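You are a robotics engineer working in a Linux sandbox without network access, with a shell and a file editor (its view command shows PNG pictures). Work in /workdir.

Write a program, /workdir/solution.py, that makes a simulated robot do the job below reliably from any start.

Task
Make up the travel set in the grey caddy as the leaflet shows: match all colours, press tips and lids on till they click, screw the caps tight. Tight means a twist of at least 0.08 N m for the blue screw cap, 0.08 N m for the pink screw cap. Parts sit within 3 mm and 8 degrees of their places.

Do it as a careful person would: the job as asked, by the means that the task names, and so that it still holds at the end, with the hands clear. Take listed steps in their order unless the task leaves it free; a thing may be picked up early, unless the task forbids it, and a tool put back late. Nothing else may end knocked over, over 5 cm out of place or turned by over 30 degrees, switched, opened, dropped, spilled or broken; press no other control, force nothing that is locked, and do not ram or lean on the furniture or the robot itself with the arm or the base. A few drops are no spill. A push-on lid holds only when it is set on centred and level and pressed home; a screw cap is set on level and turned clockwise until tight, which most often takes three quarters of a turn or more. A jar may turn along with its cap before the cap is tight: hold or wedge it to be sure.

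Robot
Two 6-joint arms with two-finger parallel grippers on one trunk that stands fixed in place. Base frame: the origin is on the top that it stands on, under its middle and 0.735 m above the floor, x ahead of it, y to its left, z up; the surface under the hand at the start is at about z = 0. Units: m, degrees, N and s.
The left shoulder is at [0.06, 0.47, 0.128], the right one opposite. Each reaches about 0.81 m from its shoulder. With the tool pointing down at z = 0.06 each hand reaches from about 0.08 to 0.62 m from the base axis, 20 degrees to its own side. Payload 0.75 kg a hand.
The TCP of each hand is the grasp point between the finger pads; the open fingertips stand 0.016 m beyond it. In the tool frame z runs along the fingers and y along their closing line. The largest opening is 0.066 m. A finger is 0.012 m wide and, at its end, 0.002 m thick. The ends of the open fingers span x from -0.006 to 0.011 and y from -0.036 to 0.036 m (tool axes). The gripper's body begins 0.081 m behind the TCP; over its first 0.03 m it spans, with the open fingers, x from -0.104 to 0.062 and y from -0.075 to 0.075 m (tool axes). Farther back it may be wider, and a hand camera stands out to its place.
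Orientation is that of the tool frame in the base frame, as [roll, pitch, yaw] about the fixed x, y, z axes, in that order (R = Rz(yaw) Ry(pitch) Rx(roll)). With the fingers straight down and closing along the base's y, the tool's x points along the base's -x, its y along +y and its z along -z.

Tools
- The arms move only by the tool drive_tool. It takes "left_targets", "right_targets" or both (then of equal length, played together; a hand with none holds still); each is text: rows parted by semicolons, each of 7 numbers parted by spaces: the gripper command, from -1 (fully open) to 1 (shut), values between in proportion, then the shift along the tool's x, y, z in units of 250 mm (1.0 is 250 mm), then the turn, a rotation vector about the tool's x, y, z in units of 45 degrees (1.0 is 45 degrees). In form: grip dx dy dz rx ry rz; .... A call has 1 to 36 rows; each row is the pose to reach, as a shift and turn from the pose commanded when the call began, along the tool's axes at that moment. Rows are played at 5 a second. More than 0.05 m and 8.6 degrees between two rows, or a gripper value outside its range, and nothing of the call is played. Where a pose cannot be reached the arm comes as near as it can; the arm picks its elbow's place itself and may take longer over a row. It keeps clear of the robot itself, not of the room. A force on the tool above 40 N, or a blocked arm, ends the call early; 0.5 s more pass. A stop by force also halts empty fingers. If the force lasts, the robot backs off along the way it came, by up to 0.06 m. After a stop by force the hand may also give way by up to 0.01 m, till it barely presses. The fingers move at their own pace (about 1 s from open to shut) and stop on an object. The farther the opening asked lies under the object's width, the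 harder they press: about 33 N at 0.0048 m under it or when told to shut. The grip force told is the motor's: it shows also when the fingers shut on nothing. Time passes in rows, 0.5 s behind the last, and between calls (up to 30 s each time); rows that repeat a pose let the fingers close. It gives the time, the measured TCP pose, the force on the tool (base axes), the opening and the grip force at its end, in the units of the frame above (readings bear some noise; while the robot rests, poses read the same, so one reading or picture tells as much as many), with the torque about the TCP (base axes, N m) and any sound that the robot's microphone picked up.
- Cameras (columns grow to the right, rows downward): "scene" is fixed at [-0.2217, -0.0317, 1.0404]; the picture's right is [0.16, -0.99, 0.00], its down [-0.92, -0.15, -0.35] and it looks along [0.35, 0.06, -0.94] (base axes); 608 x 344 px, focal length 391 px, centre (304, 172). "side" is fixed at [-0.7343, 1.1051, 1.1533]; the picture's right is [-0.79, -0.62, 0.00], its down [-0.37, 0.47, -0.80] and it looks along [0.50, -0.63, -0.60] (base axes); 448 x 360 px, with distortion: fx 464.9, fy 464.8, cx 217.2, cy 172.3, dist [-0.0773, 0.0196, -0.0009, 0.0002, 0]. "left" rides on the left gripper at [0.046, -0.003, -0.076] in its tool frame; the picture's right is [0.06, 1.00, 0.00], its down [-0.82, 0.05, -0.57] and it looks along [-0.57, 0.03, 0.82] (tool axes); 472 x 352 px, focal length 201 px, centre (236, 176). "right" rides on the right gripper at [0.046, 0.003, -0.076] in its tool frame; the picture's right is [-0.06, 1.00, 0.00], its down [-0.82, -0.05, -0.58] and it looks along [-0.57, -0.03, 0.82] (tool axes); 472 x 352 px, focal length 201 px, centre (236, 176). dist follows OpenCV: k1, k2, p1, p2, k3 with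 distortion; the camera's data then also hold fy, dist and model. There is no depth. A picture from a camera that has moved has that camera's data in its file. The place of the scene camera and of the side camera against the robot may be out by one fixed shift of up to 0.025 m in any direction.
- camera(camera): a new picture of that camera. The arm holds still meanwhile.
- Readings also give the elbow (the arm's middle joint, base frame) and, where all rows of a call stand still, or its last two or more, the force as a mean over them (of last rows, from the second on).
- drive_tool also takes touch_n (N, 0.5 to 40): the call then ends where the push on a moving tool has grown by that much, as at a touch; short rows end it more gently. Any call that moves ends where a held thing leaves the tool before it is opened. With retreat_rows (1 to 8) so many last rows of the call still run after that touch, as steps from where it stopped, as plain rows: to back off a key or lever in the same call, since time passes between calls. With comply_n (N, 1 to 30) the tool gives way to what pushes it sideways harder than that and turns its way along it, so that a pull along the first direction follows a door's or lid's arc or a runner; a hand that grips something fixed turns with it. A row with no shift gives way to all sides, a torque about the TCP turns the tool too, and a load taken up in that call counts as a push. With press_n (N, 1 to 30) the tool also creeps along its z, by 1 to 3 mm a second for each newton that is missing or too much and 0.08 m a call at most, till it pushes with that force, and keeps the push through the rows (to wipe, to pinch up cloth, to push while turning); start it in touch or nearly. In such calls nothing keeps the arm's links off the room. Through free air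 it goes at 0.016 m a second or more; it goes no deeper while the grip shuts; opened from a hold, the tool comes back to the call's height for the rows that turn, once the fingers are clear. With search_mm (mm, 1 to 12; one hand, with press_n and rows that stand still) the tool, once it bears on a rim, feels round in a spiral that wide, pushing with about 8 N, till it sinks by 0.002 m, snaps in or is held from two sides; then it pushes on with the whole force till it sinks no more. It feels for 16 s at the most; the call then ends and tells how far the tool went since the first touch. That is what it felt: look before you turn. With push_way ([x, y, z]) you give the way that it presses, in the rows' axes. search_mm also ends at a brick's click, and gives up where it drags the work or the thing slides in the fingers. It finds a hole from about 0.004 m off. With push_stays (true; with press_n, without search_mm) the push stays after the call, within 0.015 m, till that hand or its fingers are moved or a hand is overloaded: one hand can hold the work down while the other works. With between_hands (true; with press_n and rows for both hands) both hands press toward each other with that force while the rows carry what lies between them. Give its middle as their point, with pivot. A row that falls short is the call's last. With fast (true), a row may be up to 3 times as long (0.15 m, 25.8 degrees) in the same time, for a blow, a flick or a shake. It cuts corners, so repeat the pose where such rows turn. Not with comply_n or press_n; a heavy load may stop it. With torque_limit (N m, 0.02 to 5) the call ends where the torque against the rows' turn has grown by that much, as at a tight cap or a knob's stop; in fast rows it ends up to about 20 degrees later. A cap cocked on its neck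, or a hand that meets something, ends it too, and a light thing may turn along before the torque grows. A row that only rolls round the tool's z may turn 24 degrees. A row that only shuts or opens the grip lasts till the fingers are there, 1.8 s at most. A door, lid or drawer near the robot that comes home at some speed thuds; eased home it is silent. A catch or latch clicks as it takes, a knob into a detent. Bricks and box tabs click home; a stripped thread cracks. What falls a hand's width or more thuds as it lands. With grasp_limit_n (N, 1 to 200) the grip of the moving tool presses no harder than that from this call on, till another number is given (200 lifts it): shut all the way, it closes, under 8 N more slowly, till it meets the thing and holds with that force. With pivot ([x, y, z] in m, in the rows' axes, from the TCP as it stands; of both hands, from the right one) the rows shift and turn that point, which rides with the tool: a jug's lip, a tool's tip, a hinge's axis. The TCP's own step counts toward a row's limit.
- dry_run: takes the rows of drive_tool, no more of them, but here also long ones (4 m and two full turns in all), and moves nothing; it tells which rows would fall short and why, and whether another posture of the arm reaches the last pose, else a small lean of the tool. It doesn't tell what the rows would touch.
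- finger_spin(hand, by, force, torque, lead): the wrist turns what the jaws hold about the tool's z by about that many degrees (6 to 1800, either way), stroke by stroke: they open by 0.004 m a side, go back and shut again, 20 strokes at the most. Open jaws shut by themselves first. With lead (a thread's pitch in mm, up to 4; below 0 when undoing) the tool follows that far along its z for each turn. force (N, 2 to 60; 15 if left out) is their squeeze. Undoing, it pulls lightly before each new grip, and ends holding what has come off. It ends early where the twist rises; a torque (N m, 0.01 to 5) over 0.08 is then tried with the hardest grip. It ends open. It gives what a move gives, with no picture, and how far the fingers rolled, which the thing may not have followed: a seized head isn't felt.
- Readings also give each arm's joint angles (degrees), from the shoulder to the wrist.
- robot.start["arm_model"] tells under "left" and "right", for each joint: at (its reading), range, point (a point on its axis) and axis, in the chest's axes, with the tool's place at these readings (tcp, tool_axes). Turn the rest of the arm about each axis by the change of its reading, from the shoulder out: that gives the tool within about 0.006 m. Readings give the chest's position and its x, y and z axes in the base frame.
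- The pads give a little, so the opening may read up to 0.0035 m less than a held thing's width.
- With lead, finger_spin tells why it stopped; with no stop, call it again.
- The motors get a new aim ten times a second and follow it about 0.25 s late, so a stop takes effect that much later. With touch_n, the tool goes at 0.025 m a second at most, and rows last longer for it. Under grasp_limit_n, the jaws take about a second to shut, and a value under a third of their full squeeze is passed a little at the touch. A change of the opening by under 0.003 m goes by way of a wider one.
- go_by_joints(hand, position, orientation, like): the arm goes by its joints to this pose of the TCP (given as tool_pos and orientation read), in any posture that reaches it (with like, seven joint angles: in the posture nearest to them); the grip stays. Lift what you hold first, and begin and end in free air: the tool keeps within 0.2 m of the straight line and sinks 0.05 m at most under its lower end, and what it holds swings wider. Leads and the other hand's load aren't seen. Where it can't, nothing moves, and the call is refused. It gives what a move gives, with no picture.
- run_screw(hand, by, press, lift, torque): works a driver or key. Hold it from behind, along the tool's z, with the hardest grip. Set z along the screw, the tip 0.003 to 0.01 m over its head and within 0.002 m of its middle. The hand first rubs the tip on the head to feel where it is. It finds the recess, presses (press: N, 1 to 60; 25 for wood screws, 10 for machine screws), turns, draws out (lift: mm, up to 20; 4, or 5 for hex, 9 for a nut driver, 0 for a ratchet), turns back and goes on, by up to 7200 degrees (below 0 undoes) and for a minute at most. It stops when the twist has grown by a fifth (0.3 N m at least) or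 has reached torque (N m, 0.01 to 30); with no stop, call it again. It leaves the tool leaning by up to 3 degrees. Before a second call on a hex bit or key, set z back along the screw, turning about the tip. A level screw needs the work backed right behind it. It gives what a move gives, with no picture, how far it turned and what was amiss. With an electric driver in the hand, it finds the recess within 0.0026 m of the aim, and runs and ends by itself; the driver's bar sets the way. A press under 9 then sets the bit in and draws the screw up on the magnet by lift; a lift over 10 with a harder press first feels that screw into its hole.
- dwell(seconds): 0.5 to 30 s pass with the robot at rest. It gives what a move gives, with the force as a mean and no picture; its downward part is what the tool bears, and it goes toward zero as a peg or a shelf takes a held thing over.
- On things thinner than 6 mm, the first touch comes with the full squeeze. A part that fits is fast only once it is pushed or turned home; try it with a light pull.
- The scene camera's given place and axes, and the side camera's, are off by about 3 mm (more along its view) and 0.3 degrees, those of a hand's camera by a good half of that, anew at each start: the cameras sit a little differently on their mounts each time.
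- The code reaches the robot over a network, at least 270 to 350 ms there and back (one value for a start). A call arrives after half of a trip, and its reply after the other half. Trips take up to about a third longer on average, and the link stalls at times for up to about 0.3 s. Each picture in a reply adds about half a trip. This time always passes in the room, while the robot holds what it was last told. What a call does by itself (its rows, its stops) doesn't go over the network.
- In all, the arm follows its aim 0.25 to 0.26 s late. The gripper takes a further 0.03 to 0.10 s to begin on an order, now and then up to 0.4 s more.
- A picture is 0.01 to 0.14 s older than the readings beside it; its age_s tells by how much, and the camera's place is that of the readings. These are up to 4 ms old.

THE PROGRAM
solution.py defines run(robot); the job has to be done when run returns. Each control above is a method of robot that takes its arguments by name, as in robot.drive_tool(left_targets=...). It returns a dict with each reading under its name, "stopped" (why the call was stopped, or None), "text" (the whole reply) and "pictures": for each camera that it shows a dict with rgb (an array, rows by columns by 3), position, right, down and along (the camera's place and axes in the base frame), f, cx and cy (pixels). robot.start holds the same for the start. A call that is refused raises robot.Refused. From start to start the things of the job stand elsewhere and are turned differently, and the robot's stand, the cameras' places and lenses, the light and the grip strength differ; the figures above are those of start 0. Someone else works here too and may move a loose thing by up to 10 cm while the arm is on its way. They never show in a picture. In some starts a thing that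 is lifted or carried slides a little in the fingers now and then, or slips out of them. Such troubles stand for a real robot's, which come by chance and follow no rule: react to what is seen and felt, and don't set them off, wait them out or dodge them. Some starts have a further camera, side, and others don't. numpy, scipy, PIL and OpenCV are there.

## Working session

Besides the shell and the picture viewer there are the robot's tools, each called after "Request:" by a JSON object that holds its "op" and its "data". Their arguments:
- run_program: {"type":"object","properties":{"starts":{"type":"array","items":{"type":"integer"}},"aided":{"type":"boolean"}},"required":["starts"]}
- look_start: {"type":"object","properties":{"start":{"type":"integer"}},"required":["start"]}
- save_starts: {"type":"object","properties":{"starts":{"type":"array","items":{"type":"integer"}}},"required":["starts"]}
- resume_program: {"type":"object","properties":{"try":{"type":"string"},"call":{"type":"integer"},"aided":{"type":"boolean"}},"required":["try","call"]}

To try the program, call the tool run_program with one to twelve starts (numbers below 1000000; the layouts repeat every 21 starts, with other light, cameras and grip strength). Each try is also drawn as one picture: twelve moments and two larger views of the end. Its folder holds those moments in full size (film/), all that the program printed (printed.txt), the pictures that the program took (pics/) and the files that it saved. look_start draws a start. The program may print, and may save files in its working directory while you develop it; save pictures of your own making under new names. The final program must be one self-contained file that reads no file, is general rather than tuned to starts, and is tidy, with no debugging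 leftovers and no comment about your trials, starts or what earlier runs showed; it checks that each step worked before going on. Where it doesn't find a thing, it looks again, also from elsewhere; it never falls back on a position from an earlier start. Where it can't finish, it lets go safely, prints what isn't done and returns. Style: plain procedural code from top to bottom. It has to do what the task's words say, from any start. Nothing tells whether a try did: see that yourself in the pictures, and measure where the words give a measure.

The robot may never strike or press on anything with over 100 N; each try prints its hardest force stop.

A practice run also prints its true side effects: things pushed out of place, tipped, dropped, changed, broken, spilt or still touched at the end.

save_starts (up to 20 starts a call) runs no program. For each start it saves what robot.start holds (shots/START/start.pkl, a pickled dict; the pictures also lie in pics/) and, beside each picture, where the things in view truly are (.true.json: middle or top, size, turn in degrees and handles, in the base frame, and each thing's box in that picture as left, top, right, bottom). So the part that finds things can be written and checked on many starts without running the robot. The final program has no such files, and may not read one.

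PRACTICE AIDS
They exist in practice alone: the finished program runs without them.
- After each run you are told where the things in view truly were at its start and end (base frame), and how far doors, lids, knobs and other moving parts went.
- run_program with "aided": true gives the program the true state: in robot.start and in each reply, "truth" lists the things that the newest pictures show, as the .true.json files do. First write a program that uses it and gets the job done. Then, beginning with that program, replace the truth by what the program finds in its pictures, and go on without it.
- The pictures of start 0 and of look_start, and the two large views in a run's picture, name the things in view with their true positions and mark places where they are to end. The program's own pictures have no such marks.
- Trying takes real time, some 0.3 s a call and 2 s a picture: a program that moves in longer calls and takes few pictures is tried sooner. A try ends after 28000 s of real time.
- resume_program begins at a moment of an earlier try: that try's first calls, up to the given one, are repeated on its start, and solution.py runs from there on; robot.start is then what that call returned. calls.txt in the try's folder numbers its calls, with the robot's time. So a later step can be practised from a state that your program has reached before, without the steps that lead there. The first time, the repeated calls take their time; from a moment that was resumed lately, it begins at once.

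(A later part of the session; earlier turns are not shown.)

```bash
cd /workdir; cat src/3_move.py src/4_see.py
```

```text
# ---------------------------------------------------------------- moving

OPEN, SHUT = 0.066, 0.0005
# The fingers and what they hold cross the table above this height, clear of any part.
SAFE_HEIGHT = 0.105
STIFFNESS = np.array([43, 250, 230, 10, 55, 10.0])
FRICTION_BAND = np.array([0.27, 0.56, 0.35, 0.07, 0.07, 0.33]) * DEG
FLEX = np.array([0, -0.01, -0.06, -0.17, -0.17, 0]) * DEG

# Per hand: q (joints as read), aim (joints as commanded), width, error and flex (true joints less those read),
# base (the arm's shift on its stand), mount (the camera on the tool), part (what it holds) and hold (that part's pose in the tool frame).
arms = {}
session = {}


class Trouble(Exception):
    """A step cannot go on as planned."""


def true_joints(hand, q):
    return q + arms[hand]['error'] + arms[hand]['flex'] * weight_torques(hand, q)


def tool_pose(hand, q=None):
    return arms[hand]['base'] @ forward(hand, true_joints(hand, arms[hand]['q'] if q is None else q))


def joints_for(hand, tool):
    """The readings at which the tool truly has this pose."""
    q = backward(hand, inverse(arms[hand]['base']) @ tool) - arms[hand]['error']
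    return q - arms[hand]['flex'] * weight_torques(hand, q)


def read_pose(reply, hand):
    return pose(Rotation.from_euler('xyz', reply[hand + '_orientation'], degrees=True).as_matrix(), reply[hand + '_tool_pos'])


def listen(reply):
    """The tip or lid at work is fast when it is heard to snap, and has come out again when it is heard to pop."""
    heard = ''.join(line for line in reply['text'].splitlines() if line.startswith('heard'))
    name = session['work'].replace('cap', 'tip')
    if 'snap' in heard and kind(name) in SNAPPING:
        session['fast'].add(name)
    if 'pop' in heard and name in session['fast']:
        session['fast'].remove(name)
        status[name] = 'lost' if status[name] == 'done' else status[name]
    return reply


def note(reply):
    for hand in HANDS:
        arm = arms[hand]
        q = backward(hand, read_pose(reply, hand))
        coarse = np.delete(reply[hand + '_joint angles'], 2) * DEG
        arm['q'] = q if (abs(q - coarse) < 2 * DEG).all() else coarse
        arm['width'], arm['push'] = reply[hand + '_grip_width'], reply[hand + '_ft_force'][Z]
        arm['twist'] = -read_pose(reply, hand)[:3, Z] @ reply[hand + '_torque']
        arm['sure'] &= not reply['stopped']
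        if arm['part']:
            place[arm['part']] = tool_pose(hand) @ arm['hold']
    return listen(reply)


def resting_aim(hand, q, way):
    """The command that brings the soft joints to rest at q when they come along the given way."""
    sag = (np.array([0, -0.7, 0.55, 0, 0, 0]) + [0, 0.235, 0, 0, 0, 0] * weight_torques(hand, q)) * DEG
    return q - sag + arms[hand]['bias'] + FRICTION_BAND * np.clip(way / (0.03 * DEG), -1, 1)


def renew_aim(hand):
    """Rows count from the commanded pose; where that is not surely known, it is set anew."""
    arm = arms[hand]
    arm['bias'] = np.zeros(6)
    arm['aim'] = resting_aim(hand, arm['q'], 0)
    tool = forward(hand, arm['aim'])
    try:
        note(session['robot'].go_by_joints(hand=hand, position=tool[:3, 3].tolist(), like=np.insert(arm['q'] / DEG, 2, 0).tolist(),
                                           orientation=Rotation.from_matrix(tool[:3, :3]).as_euler('xyz', degrees=True).tolist()))
        arm['sure'] = True
    except session['robot'].Refused:
        pass


def as_rows(hand, start, aims, openings):
    steps = inverse(forward(hand, start)) @ forward(hand, aims)
    grips = np.clip(1 - 2 * np.broadcast_to(openings, len(aims)) / OPEN, -1, 1)
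    rows = np.c_[grips, steps[:, :3, 3] / 0.25, Rotation.from_matrix(steps[:, :3, :3]).as_rotvec(degrees=True) / 45]
    return ';'.join(' '.join('%.6f' % value for value in row) for row in rows)


def holding(hand):
    return arms[hand]['width'] > 0.4 * arms[hand]['grip']


def play(hand, aims, opening=None, fast=False, **options):
    """Drives the hand through these commands, one a row where the steps allow it."""
    arm = arms[hand]
    if opening is not None:
        arm['opening'] = opening
    if not within_range(np.array(aims), -2 * DEG).all() or abs(np.diff([arm['aim'], *aims], axis=0)).max() > 60 * DEG:
        raise Trouble('the %s arm cannot reach there' % hand)
    stride, swing = (0.13, 24 * DEG) if fast else (0.04, 8.2 * DEG)
    rows = []
    for last, aim in zip([arm['aim'], *aims], aims):
        step = offset(forward(hand, aim), forward(hand, last))
        rows += list(np.linspace(last, aim, 2 + int(max(length(step[:3]) / stride, length(step[3:]) / swing)))[1:])
    for first in range(0, len(rows), 36):
        batch = np.array(rows[first:first + 36])
        try:
            reply = note(session['robot'].drive_tool(**{hand + '_targets': as_rows(hand, arm['aim'], batch, arm['opening'])}, fast=fast, **options))
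        except session['robot'].Refused as refusal:
            raise Trouble('the %s arm refused a move: %s' % (hand, refusal))
        arm['aim'] = batch[-1]
        if reply['stopped'] or 'out of reach' in reply['text']:
            arm.update(aim=resting_aim(hand, arm['q'], 0), sure=False)
            raise Trouble('the %s arm was stopped: %s' % (hand, reply['stopped'] or 'out of reach'))
        if arm['part'] and not holding(hand):
            raise Trouble('the %s has slipped out' % arm['part'])


def stay(hand, opening=None):
    play(hand, [arms[hand]['aim']], opening)


def rows_along(hand, corners, stride, swing):
    """Commands along straight joint moves, with the tool's steps under stride and swing, easing into each corner."""
    aims = []
    for a, b in zip(corners, corners[1:]):
        share = np.linspace(0, 1, 41)
        tools = forward(hand, a + (b - a) * share[:, None])
        turns = Rotation.from_matrix(np.swapaxes(tools[:-1, :3, :3], 1, 2) @ tools[1:, :3, :3]).magnitude()
        effort = np.maximum(length(np.diff(tools[:, :3, 3], axis=0)) / stride, turns / swing)
        effort = np.r_[0, np.cumsum(np.maximum(effort, abs(b - a).max() / 40 / (1.5 * swing)) + 1e-9)]
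        count = int(np.ceil(effort[-1] + 0.2))
        marks = np.r_[np.arange(1, count + 1) / count * max(effort[-1] - 0.2, 0.8 * effort[-1]), effort[-1]]
        aims += list(a + (b - a) * np.interp(marks, effort, share)[:, None])
    return aims


def body_balls(hand, q, opening):
    """Centres and radii of balls that fill the arm at these joint angles; the fingers' come first."""
    upper, fore, _, _, tool = links(hand, q)
    finger = FINGER_BALLS + [0, opening / 2, 0, 0]
    groups = ((tool, np.vstack([finger, finger * [1, -1, 1, 1], HAND_BALLS])), (fore, FORE_BALLS), (upper, UPPER_BALLS))
    return (np.concatenate([mapped(frame, balls[:, :3]) for frame, balls in groups], -2),
            np.concatenate([balls[:, 3] for _, balls in groups]))


def other_hand(hand):
    return HANDS[1 - HANDS.index(hand)]


def clearance(hand, q, opening, things, load=None, limit=0.03):
    """Least gap, up to the limit, that the arm and its load (name, pose in the tool) leave to the things at each row of q."""
    q = np.atleast_2d(q)
    centres, radii = body_balls(hand, true_joints(hand, q), opening)
    centres, small = centres + arms[hand]['base'][:3, 3], radii < 0.02
    others = {name: frame for name, frame in things.items() if name != hand + ' base'}
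    gaps = [distance(centres[:, group], others, limit + radii[group].max()) - radii[group] for group in (small, ~small)]
    if load:
        gaps.append(distance(mapped(tool_pose(hand, q) @ load[1], SHAPES[load[0]]['hull']), others, limit))
    return np.minimum(np.hstack(gaps).min(1), limit)


def self_clearance(hand, q, opening, other_q, limit=0.03):
    """The same for the arm's own base and upper arm and for the other arm, which the robot shuns by its own readings."""
    centres, radii = body_balls(hand, np.atleast_2d(q), opening)
    far_centres, far_radii = body_balls(other_hand(hand), other_q, OPEN)
    own, on_hand = {'base guard': place[hand + ' base']}, 2 * len(FINGER_BALLS) + len(HAND_BALLS)
    big, far_big, bulk = radii > 0.007, far_radii > 0.007, slice(on_hand - len(HAND_BALLS), on_hand - 2)
    gaps = [distance(centres[:, :on_hand], own, limit + 0.045) - radii[:on_hand] + 0.003,
            (length(centres[:, big, None] - far_centres[far_big]) - far_radii[far_big]).min(-1) - radii[big] - 0.02,
            (length(centres[:, bulk, None] - centres[:, None, -len(UPPER_BALLS):]) - UPPER_BALLS[:, 3]).min(-1) - radii[bulk]]
    return np.minimum(np.hstack(gaps).min(1), limit)


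def load_of(hand):
    return (arms[hand]['part'], arms[hand]['hold']) if arms[hand]['part'] else None


def plan_path(hand, start, goal, opening):
    """Corners of a free way in joint space, or None."""
    load, things, other_q = load_of(hand), all_but(arms[hand]['part']), arms[other_hand(hand)]['q']
    ends = np.array([start, goal])
    end_points = tool_pose(hand, ends)[:, :3, 3]

    def gaps(q):
        return np.array([clearance(hand, q, opening, things, load), self_clearance(hand, q, opening, other_q),
                         clearance(hand, q, opening, {'table': shift(z=SAFE_HEIGHT - 0.03)}, load)])

    end_gaps = gaps(ends)
    if end_gaps[:2, 1].min() < 0:
        return None

    def free(a, b, margin):
        if not within_range(b):
            return False
        count = int(np.ceil((abs(b - a) * [0.5, 0.55, 0.45, 0.25, 0.25, 0.12]).sum() / 0.015)) + 1
        q = np.linspace(a, b, count + 1)
        away = length(tool_pose(hand, q)[:, None, :3, 3] - end_points)
        return (gaps(q) >= np.minimum(margin, (end_gaps[:, None] - 0.003 + 0.12 * away).min(-1))).all()

    def lifted(q, rise, back=0.0):
        tool = tool_pose(hand, q)
        inward = unit(SHOULDER[hand] - tool[:3, 3]) * [1, 1, 0]
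        return joints_for(hand, shift(*(inward * back + [0, 0, rise])) @ tool)

    if free(start, goal, 0.025):
        return [start, goal]
    middle = (start + goal) / 2
    routes = [[lifted(middle, rise, back)] for rise, back in ((0.01, 0.06), (0.05, 0), (0.02, 0.12), (0.1, 0.03), (0.08, 0.1))]
    for height, back in ((0.13, 0), (0.17, 0.02), (0.22, 0.05)):
        first, last = ([lifted(q, height - point[Z], back)] * (point[Z] < height).item() for q, point in zip(ends, end_points))
        routes += [first + last, first + [lifted(middle, height - tool_pose(hand, middle)[Z, 3], 0.1)] + last]
    for margin in (0.02, 0.01):
        for vias in routes:
            corners = [start] + vias + [goal]
            if vias and all(free(a, b, margin) for a, b in zip(corners, corners[1:])):
                return corners
    # No simple way is free: ways are grown from both ends toward random poses till two of them meet.
    rng, grown = np.random.default_rng(0), [[[start]], [[goal]]]
    for count in range(240):
        via = (start, goal, start + (goal - start) * rng.uniform(0, 1, 6))[min(count % 6, 2)]
        via = via + rng.normal(0, count * DEG / 10, 6) * [1, 1, 1, 0, 1, 1]
        via = lifted(via, rng.uniform(0.13, 0.17 + count / 2000) - tool_pose(hand, via)[Z, 3], rng.uniform(-0.08, 0.12))
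        reached = [next((way + [via] for way in sorted(ways, key=lambda way: length(way[-1] - via) + 0.3 * len(way))[:3]
                         if free(way[-1], via, 0.01)), None) for ways in grown]
        if all(reached):
            return reached[0] + reached[1][-2::-1]
        for ways, way in zip(grown, reached):
            ways += [way] * bool(way)
    return None


def travel(hand, goal, opening=None):
    """Goes to these joint readings by a free way."""
    arm = arms[hand]
    if not arm['sure']:
        renew_aim(hand)
    width = arm['width'] if opening is None else max(opening, arm['width'])
    corners = plan_path(hand, arm['q'], goal, width) if within_range(goal) else None
    if corners is None:
        raise Trouble('there is no free way for the %s arm' % hand)
    arm['bias'] = np.zeros(6)
    aims = [arm['aim']] + [resting_aim(hand, b, b - a) for a, b in zip(corners, corners[1:])]
    play(hand, rows_along(hand, aims, *((0.045, 15 * DEG) if arm['part'] else (0.075, 19 * DEG))) + aims[-1:], opening, fast=True)
    arm['sure'] &= bool((abs(arm['q'] - goal) < 2.5 * DEG).all())


def follow(hand, q, opening=None, free=True):
    """Takes the joints through these readings; in free air it learns from where they come to rest."""
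    arm = arms[hand]
    start = arm['q']
    ways = np.diff(np.vstack([start, q]), axis=0) * len(q)
    aims = list(resting_aim(hand, q, ways))
    arm['target'] = q[-1]
    play(hand, aims + aims[-1:], opening)
    if free:
        moved = (abs(ways[-1]) > 0.03 * DEG) & (abs(q[-1] - arm['q']) < 1.5 * DEG)
        arm['bias'] = arm['bias'] + 0.55 * moved * (q[-1] - arm['q'])


def glide(hand, goal, speed=0.06, opening=None, free=True):
    """Moves the tool straight to the goal."""
    start = tool_pose(hand)
    step = offset(goal, start)
    count = int(np.ceil(max(length(step[:3]) / (0.2 * speed), length(step[3:]) / (5 * DEG), 1)))
    q = joints_for(hand, nudged(start, step * np.linspace(0, 1, count + 1)[:, None]))
    follow(hand, arms[hand]['q'] + q[1:] - q[0], opening, free)


def touching(hand):
    return arms[hand]['push'] > 4.5


def trim(hand, goal, point, tolerance, tries=4):
    """Brings a point that rides with the tool (in the tool frame) close to its place at the goal."""
    for _ in range(tries):
        tool = tool_pose(hand)
        miss = mapped(goal, point) - mapped(tool, point)
        dbg('    trim', miss / MM, offset(goal, tool)[3:] / DEG)
        if length(miss * [1, 1, 0.7]) < tolerance and length(offset(goal, tool)[3:]) < 1.3 * DEG or touching(hand):
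            break
        glide(hand, goal, 0.04)


def give(hand, frame, force):
    """How far the soft joints let the frame, which rides with the tool, yield to a force."""
    slopes = jacobian(hand, arms[hand]['q'], frame[:3, 3])
    return slopes @ (slopes[:3].T @ force / STIFFNESS)


def bear(hand, frame, force, rows):
    """Takes the held part toward this pose, and so far beyond that it pushes there with the force."""
    arm = arms[hand]
    q = joints_for(hand, frame @ inverse(arm['hold']))
    q = q + jacobian(hand, arm['q'], frame[:3, 3])[:3].T @ force / STIFFNESS
    aims = resting_aim(hand, np.linspace(arm['target'], q, rows + 1)[[*range(1, rows + 1), rows]], 3 * (q - arm['target']) / rows)
    arm['target'] = q
    play(hand, aims)


def home(hand):
    return joints_for(hand, pointing_down(0.27, 0.40 * SIDE[hand], 0.2, -20 * SIDE[hand]))


def parked(hand):
    return length(tool_pose(hand)[:3, 3] - tool_pose(hand, home(hand))[:3, 3]) < 0.05


def park(hand):
    if not parked(hand):
        travel(hand, home(hand))


# ---------------------------------------------------------------- seeing

# A finger's outline as its hand's camera sees it: x, y beyond the pad, z.
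FINGER_OUTLINE = np.array([(-1.2, 0, 15.5), (7.2, 0, 15.5), (7.2, 2, 15.5), (25.5, 19, -36), (32, 90, -49), (-13, 90, -62),
                           (-13, 8, -64), (-24, 7.5, -56), (-25, 6.7, -51)]) * MM
# Hue (degrees), its tolerance, and the least and greatest saturation of each colour.
TINTS = {'blue': (213, 22, 0.3, 1.2), 'pink': (329, 38, 0.17, 1.2), 'green': (143, 34, 0.2, 1.2),
         'yellow': (51, 13, 0.5, 1.2), 'wood': (36, 16, 0.18, 0.62)}
RAY_STEPS = np.r_[1:10, np.geomspace(10.5, 260, 24)] * MM


def camera_pose(picture):
    u, _, v = np.linalg.svd(np.array([picture['right'], picture['down'], picture['along']], float).T)
    return pose(u @ v, picture['position'])


def camera_of(view):
    return tool_pose(view['hand'], view['q']) @ arms[view['hand']]['mount']


def pixels(view, local):
    return local[..., :2] / np.maximum(local[..., 2:], 1e-3) * view['focal'] + view['middle']


def sample(image, at, outside=0, method=cv2.INTER_LINEAR):
    """The image's values at these pixels."""
    flat = np.clip(at, -99, 9999).reshape(-1, 2).astype(np.float32)
    padded = np.vstack([flat, np.zeros((-len(flat) % 512 + 512, 2), np.float32)]).reshape(-1, 512, 2)
    values = cv2.remap(image, padded, None, method, borderValue=(outside,) * 4)
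    return values.reshape(-1, *image.shape[2:])[:len(flat)].reshape(at.shape[:-1] + image.shape[2:])


def prepare(view):
    """Works out all that follows from the picture and the present calibration."""
    arm = arms[view['hand']]
    view['camera'] = camera_of(view)
    view['tool'] = tool_pose(view['hand'], view['q'])
    view['rgb'] = np.minimum(view['raw'] * arm['balance'], 255).astype(np.float32)
    fingers = np.zeros(view['rgb'].shape[:2], np.uint8)
    for side in (1, -1):
        outline = (FINGER_OUTLINE + [0, view['width'] / 2, 0]) * [1, side, 1]
        cv2.fillPoly(fingers, [np.round(pixels(view, mapped(inverse(arm['mount']), outline))).astype(np.int32)], 1)
    rim = cv2.dilate(fingers, np.ones((19, 19), np.uint8)) * (view['raw'].max(2) < 70)
    view['fingers'] = cv2.dilate(np.maximum(cv2.erode(fingers, np.ones((3, 3), np.uint8)), rim), np.ones((3, 3), np.uint8))
    view['tones'] = {}
    return view


def joints_in_picture(view):
    """The joint readings at the moment of the picture; the arm may have crept since its last reply."""
    arm = arms[view['hand']]
    if 'camera shift' not in arm:
        return view['q']
    return backward(view['hand'], inverse(arm['camera shift']) @ view['given'] @ inverse(arm['given mount']))


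def look(hand):
    picture = listen(session['robot'].camera(camera=hand))['pictures'][hand]
    arm = arms[hand]
    view = {'hand': hand, 'q': arm['q'], 'given': camera_pose(picture), 'width': arm['width'], 'raw': picture['rgb'],
            'focal': picture['f'], 'middle': np.array([picture['cx'], picture['cy']]) - 0.5}
    view['q'] = arm['q'] = joints_in_picture(view)
    if arm['part']:
        place[arm['part']] = tool_pose(hand) @ arm['hold']
    return prepare(view)


def learn_mount(hand, views):
    """A picture gives its camera's place as tool pose, mount and one fixed shift; this finds the last two."""
    views = [view for view in views if view['hand'] == hand]
    tools, cameras = forward(hand, np.array([view['q'] for view in views])), np.array([view['given'] for view in views])
    matrix = np.vstack([np.c_[tool[:3, :3], np.eye(3)] for tool in tools] + [np.c_[np.zeros((3, 3)), 0.1 * np.eye(3)]])
    values = np.linalg.lstsq(matrix, np.r_[(cameras - tools)[:, :3, 3].ravel(), 0, 0, 0], rcond=None)[0]
    mount = pose(Rotation.from_matrix((inverse(tools) @ cameras)[:, :3, :3]).mean().as_matrix(), values[:3])
    arms[hand].update({'mount': mount, 'given mount': mount, 'camera shift': shift(*values[3:])})
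    for view in views:
        view['q'] = joints_in_picture(view)


def tone(view, colour):
    """For each pixel: up to 1 where it has this colour, down to -1 where it has not."""
    if colour not in view['tones']:
        smooth = cv2.GaussianBlur(view['rgb'], (0, 0), 0.6)
        hue, saturation, value = cv2.split(cv2.cvtColor(smooth, cv2.COLOR_RGB2HSV))
        if colour in TINTS:
            middle, spread, least, most = TINTS[colour]
            terms = [(spread - abs((hue - middle + 180) % 360 - 180)) / 5, (saturation - least) / 0.06,
                     (most - saturation) / 0.06, (value - 35) / 15]
        else:
            grey = (view['fingers'] == 0) & (saturation < 0.15) & (value > 80)
            grey = (grey & (value > 0.75 * np.median(np.r_[value[grey], 190]))).astype(np.float32)
            warm = np.log(value + 10) + 1.5 * (smooth[..., 0] - smooth[..., 2]) / (value + 10) * (colour == 'white')
            small = [cv2.GaussianBlur(image[::4, ::4], (0, 0), 8) for image in (grey * warm + 0.0053, grey + 0.001)]
            lighter = warm - cv2.resize(small[0] / small[1], value.shape[::-1])
            terms = {'white': [np.maximum((lighter - 0.1) / 0.15, np.minimum((value - 245) / 10, 0.1)), (0.17 - saturation) / 0.04],
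                     'dark': [(-0.45 - lighter) / 0.12, (0.45 - saturation) / 0.1]}.get(colour)
        if colour == 'glass':
            # The mirror may show any tone, but has a sharp outline all round.
            sharp = (cv2.morphologyEx(warm, cv2.MORPH_GRADIENT, np.ones((3, 3))) > 0.11) & (view['fingers'] == 0)
            inside = binary_fill_holes(cv2.dilate(sharp.astype(np.uint8), np.ones((3, 3)))) & (tone(view, 'wood') < 0)
            terms = [1.3 * cv2.dilate(cv2.erode(inside.astype(np.uint8), np.ones((15, 15))), np.ones((11, 11))) - 0.3]
        view['tones'][colour] = np.clip(np.min(terms, 0), -1, 1).astype(np.float32)
    return view['tones'][colour]


def behind_fingers(view, points, at):
    between = abs(mapped(inverse(view['tool']), points)[..., Y]) < view['width'] / 2 + 0.002
    covered = sample(view['fingers'], at, 2, cv2.INTER_NEAREST)
    return (covered == 2) | ((covered == 1) & ~between)


def hidden(view, points, things):
    """Whether one of the things stands between each point and the camera."""
    sight = view['camera'][:3, 3] - points
    steps = np.minimum(RAY_STEPS, length(sight)[:, None])
    return (distance(points[:, None] + unit(sight)[:, None] * steps[..., None], things, 0.0) < -0.4 * MM).any(1)


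def edges_in_view(name, frame, view, things):
    """The edges of a thing that should show: points on it, pixels, outward normals, colour mixes and weights."""
    edges = SHAPES[name]['edges']
    sight = mapped(inverse(frame), view['camera'][:3, 3]) - edges[:, :3]
    first, second = ((edges[:, k:k + 3] * sight).sum(1) > 0 for k in (6, 9))
    edges = edges[np.where(edges[:, 18] == 2, first | second, first != second)]
    if name == 'white lid':
        # Only a face that looks up is whiter than its surroundings.
        edges[:, 15:18] *= (edges[:, 8:9] + edges[:, 11:12]) * frame[Z, Z] > 0.5
    outward = np.where(edges[:, 18:] == 2, edges[:, 12:15], unit(edges[:, 6:9] + edges[:, 9:12]))
    seen = inverse(view['camera']) @ frame
    at, ahead, out = (pixels(view, mapped(seen, edges[:, :3] + step)) for step in (0, edges[:, 3:6], outward * 1e-4))
    normals = unit((ahead - at)[:, ::-1] * [1, -1])
    normals *= np.where((normals * (out - at)).sum(1) < 0, -1, 1)[:, None]
    points = mapped(frame, edges[:, :3])
    keep = mapped(seen, edges[:, :3])[:, Z] > 0.02
    for step in (-2.5, 2.5):
        keep &= ~behind_fingers(view, points, at + step * normals)
    keep[keep] = ~hidden(view, points[keep], {**things, name: frame})
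    return edges[keep, :3], at[keep], normals[keep], edges[keep, 15:18], np.minimum(length(ahead - at)[keep] / 2, 1.5)


def find_edges(view, at, normals, mixes, reach):
    """How far along its normal each edge truly lies, and how distinct it is there."""
    steps = np.arange(-reach - 1.5, reach + 1.6, 0.5)
    line = at[:, None] + steps[:, None] * normals[:, None]
    along = normals[:, None, ::-1] * [0.7, -0.7]
    colours = sum(sample(view['rgb'], line + k * along, 0, cv2.INTER_CUBIC) for k in (-1, 0, 1)) / 3
    drops = (2 * (colours[:, 1:-3] - colours[:, 3:-1]) + colours[:, :-4] - colours[:, 4:]) / 4
    slope = np.where(mixes.any(1)[:, None], (drops * mixes[:, None]).sum(2), abs(drops.mean(2)))
    before, peak, after = slope[:, :-2], slope[:, 1:-1], slope[:, 2:]
    steps = steps[3:-3]
    merit = np.sqrt(np.clip(peak - 3, 0, 40)) * np.exp(-(steps / reach) ** 2) * (peak >= before) * (peak >= after)
    best = np.arange(len(at)), merit.argmax(1)
    fine = 0.25 * (before[best] - after[best]) / np.minimum(before[best] - 2 * peak[best] + after[best], -1e-6)
    return steps[best[1]] + np.clip(fine, -0.5, 0.5), np.clip(peak[best] / 14, 0, 1) * (merit[best] > 0)


def ring_tones(view, face, radii, things):
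    """Log brightness along rings on a round face that looks along its z (a row for each), and how well the view shows them."""
    sight = mapped(inverse(face), view['camera'][:3, 3])
    ring = rotated(turn(Z, np.arange(0, 360, 15) * DEG), [MM, 0, 0])
    points = mapped(face, np.vstack([ring * radius + 0.5 * MM * UP for radius in radii]))
    at = pixels(view, mapped(inverse(view['camera']), points))
    shown = (~behind_fingers(view, points, at) & ~hidden(view, points, things)).reshape(len(radii), -1).all(0)
    tones = np.log(sample(view['rgb'], at).max(1) + 10).reshape(len(radii), -1)
    if shown.mean() < 0.6:
        return tones, 0
    return tones[:, shown], max(unit(sight)[Z] - 0.35, 0) * (0.1 / length(sight)) ** 2


def edge_on(name, frame, view):
    """Whether the thing is the mirror and the camera stands in its plane, so that nothing within that plane can be judged."""
    return name == 'mirror' and abs(mapped(inverse(frame), view['camera'][:3, 3])[Y]) < 0.03


def fit(name, expected, views, spread, pivot=None, start=None, reaches=(5, 3, 2, 1.5), things=None, riders=()):
    """Fits a thing, together with these riders, to the edges in the views.

    It may move from the expected pose by about spread: mm along and degrees about the axes of pivot. Gives the
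    pose, the share of its edges that were found, their number, and what they tell about the move.
    """
    pivot = pose(position=expected[:3, 3]) if pivot is None else pivot
    things = all_but(name) if things is None else things
    stiffness = np.diag(1 / (np.array(spread) * [MM, MM, MM, DEG, DEG, DEG]) ** 2)
    home_pose = inverse(pivot) @ expected
    move = pose() if start is None else inverse(pivot) @ start @ inverse(home_pose)
    members = {name: home_pose, **{rider: home_pose @ inverse(place[name]) @ place[rider] for rider in riders}}
    for reach in reaches:
        found, moved = [], {member: pivot @ move @ frame for member, frame in members.items()}
        for view in views:
            for member, frame in members.items():
                points, at, normals, mixes, sizes = edges_in_view(member, moved[member], view, {**things, **moved})
                along, strength = find_edges(view, at, normals, mixes, reach)
                found.append((view, mapped(frame, points), at + along[:, None] * normals, normals, sizes, strength))
        for _ in range(3):
            information, pull, matched, total = np.zeros((6, 6)), np.zeros(6), 0.0, 1e-6
            for view, points, at, normals, sizes, strength in found:
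                seen = inverse(view['camera']) @ pivot
                levers = rotated(move, points)
                local = mapped(seen, levers + move[:3, 3])
                misses = ((pixels(view, local) - at) * normals).sum(1)
                slopes = np.c_[normals, -(normals * local[:, :2]).sum(1) / local[:, 2]] * view['focal'] / local[:, 2:]
                slopes = slopes @ seen[:3, :3]
                rows = np.c_[slopes, np.cross(levers, slopes)]
                if edge_on(name, expected, view):
                    across = np.outer(home_pose[:3, Y], home_pose[:3, Y])
                    rows = np.c_[rows[:, :3] @ across, rows[:, 3:] - rows[:, 3:] @ across]
                weights = sizes * strength / (1 + (misses / (0.3 * reach)) ** 2) / 0.5 ** 2
                information += rows.T @ (rows * weights[:, None])
                pull += rows.T @ (weights * misses)
                matched += (sizes * (strength > 0.3) * (abs(misses) < 0.8)).sum()
                total += sizes.sum()
            move = nudged(move, -np.linalg.solve(information + stiffness, pull + stiffness @ offset(move, pose())))
    return {'pose': pivot @ move @ home_pose, 'share': matched / total, 'count': matched, 'total': total, 'information': information,
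            'move': offset(move, pose()) / [MM, MM, MM, DEG, DEG, DEG]}
```

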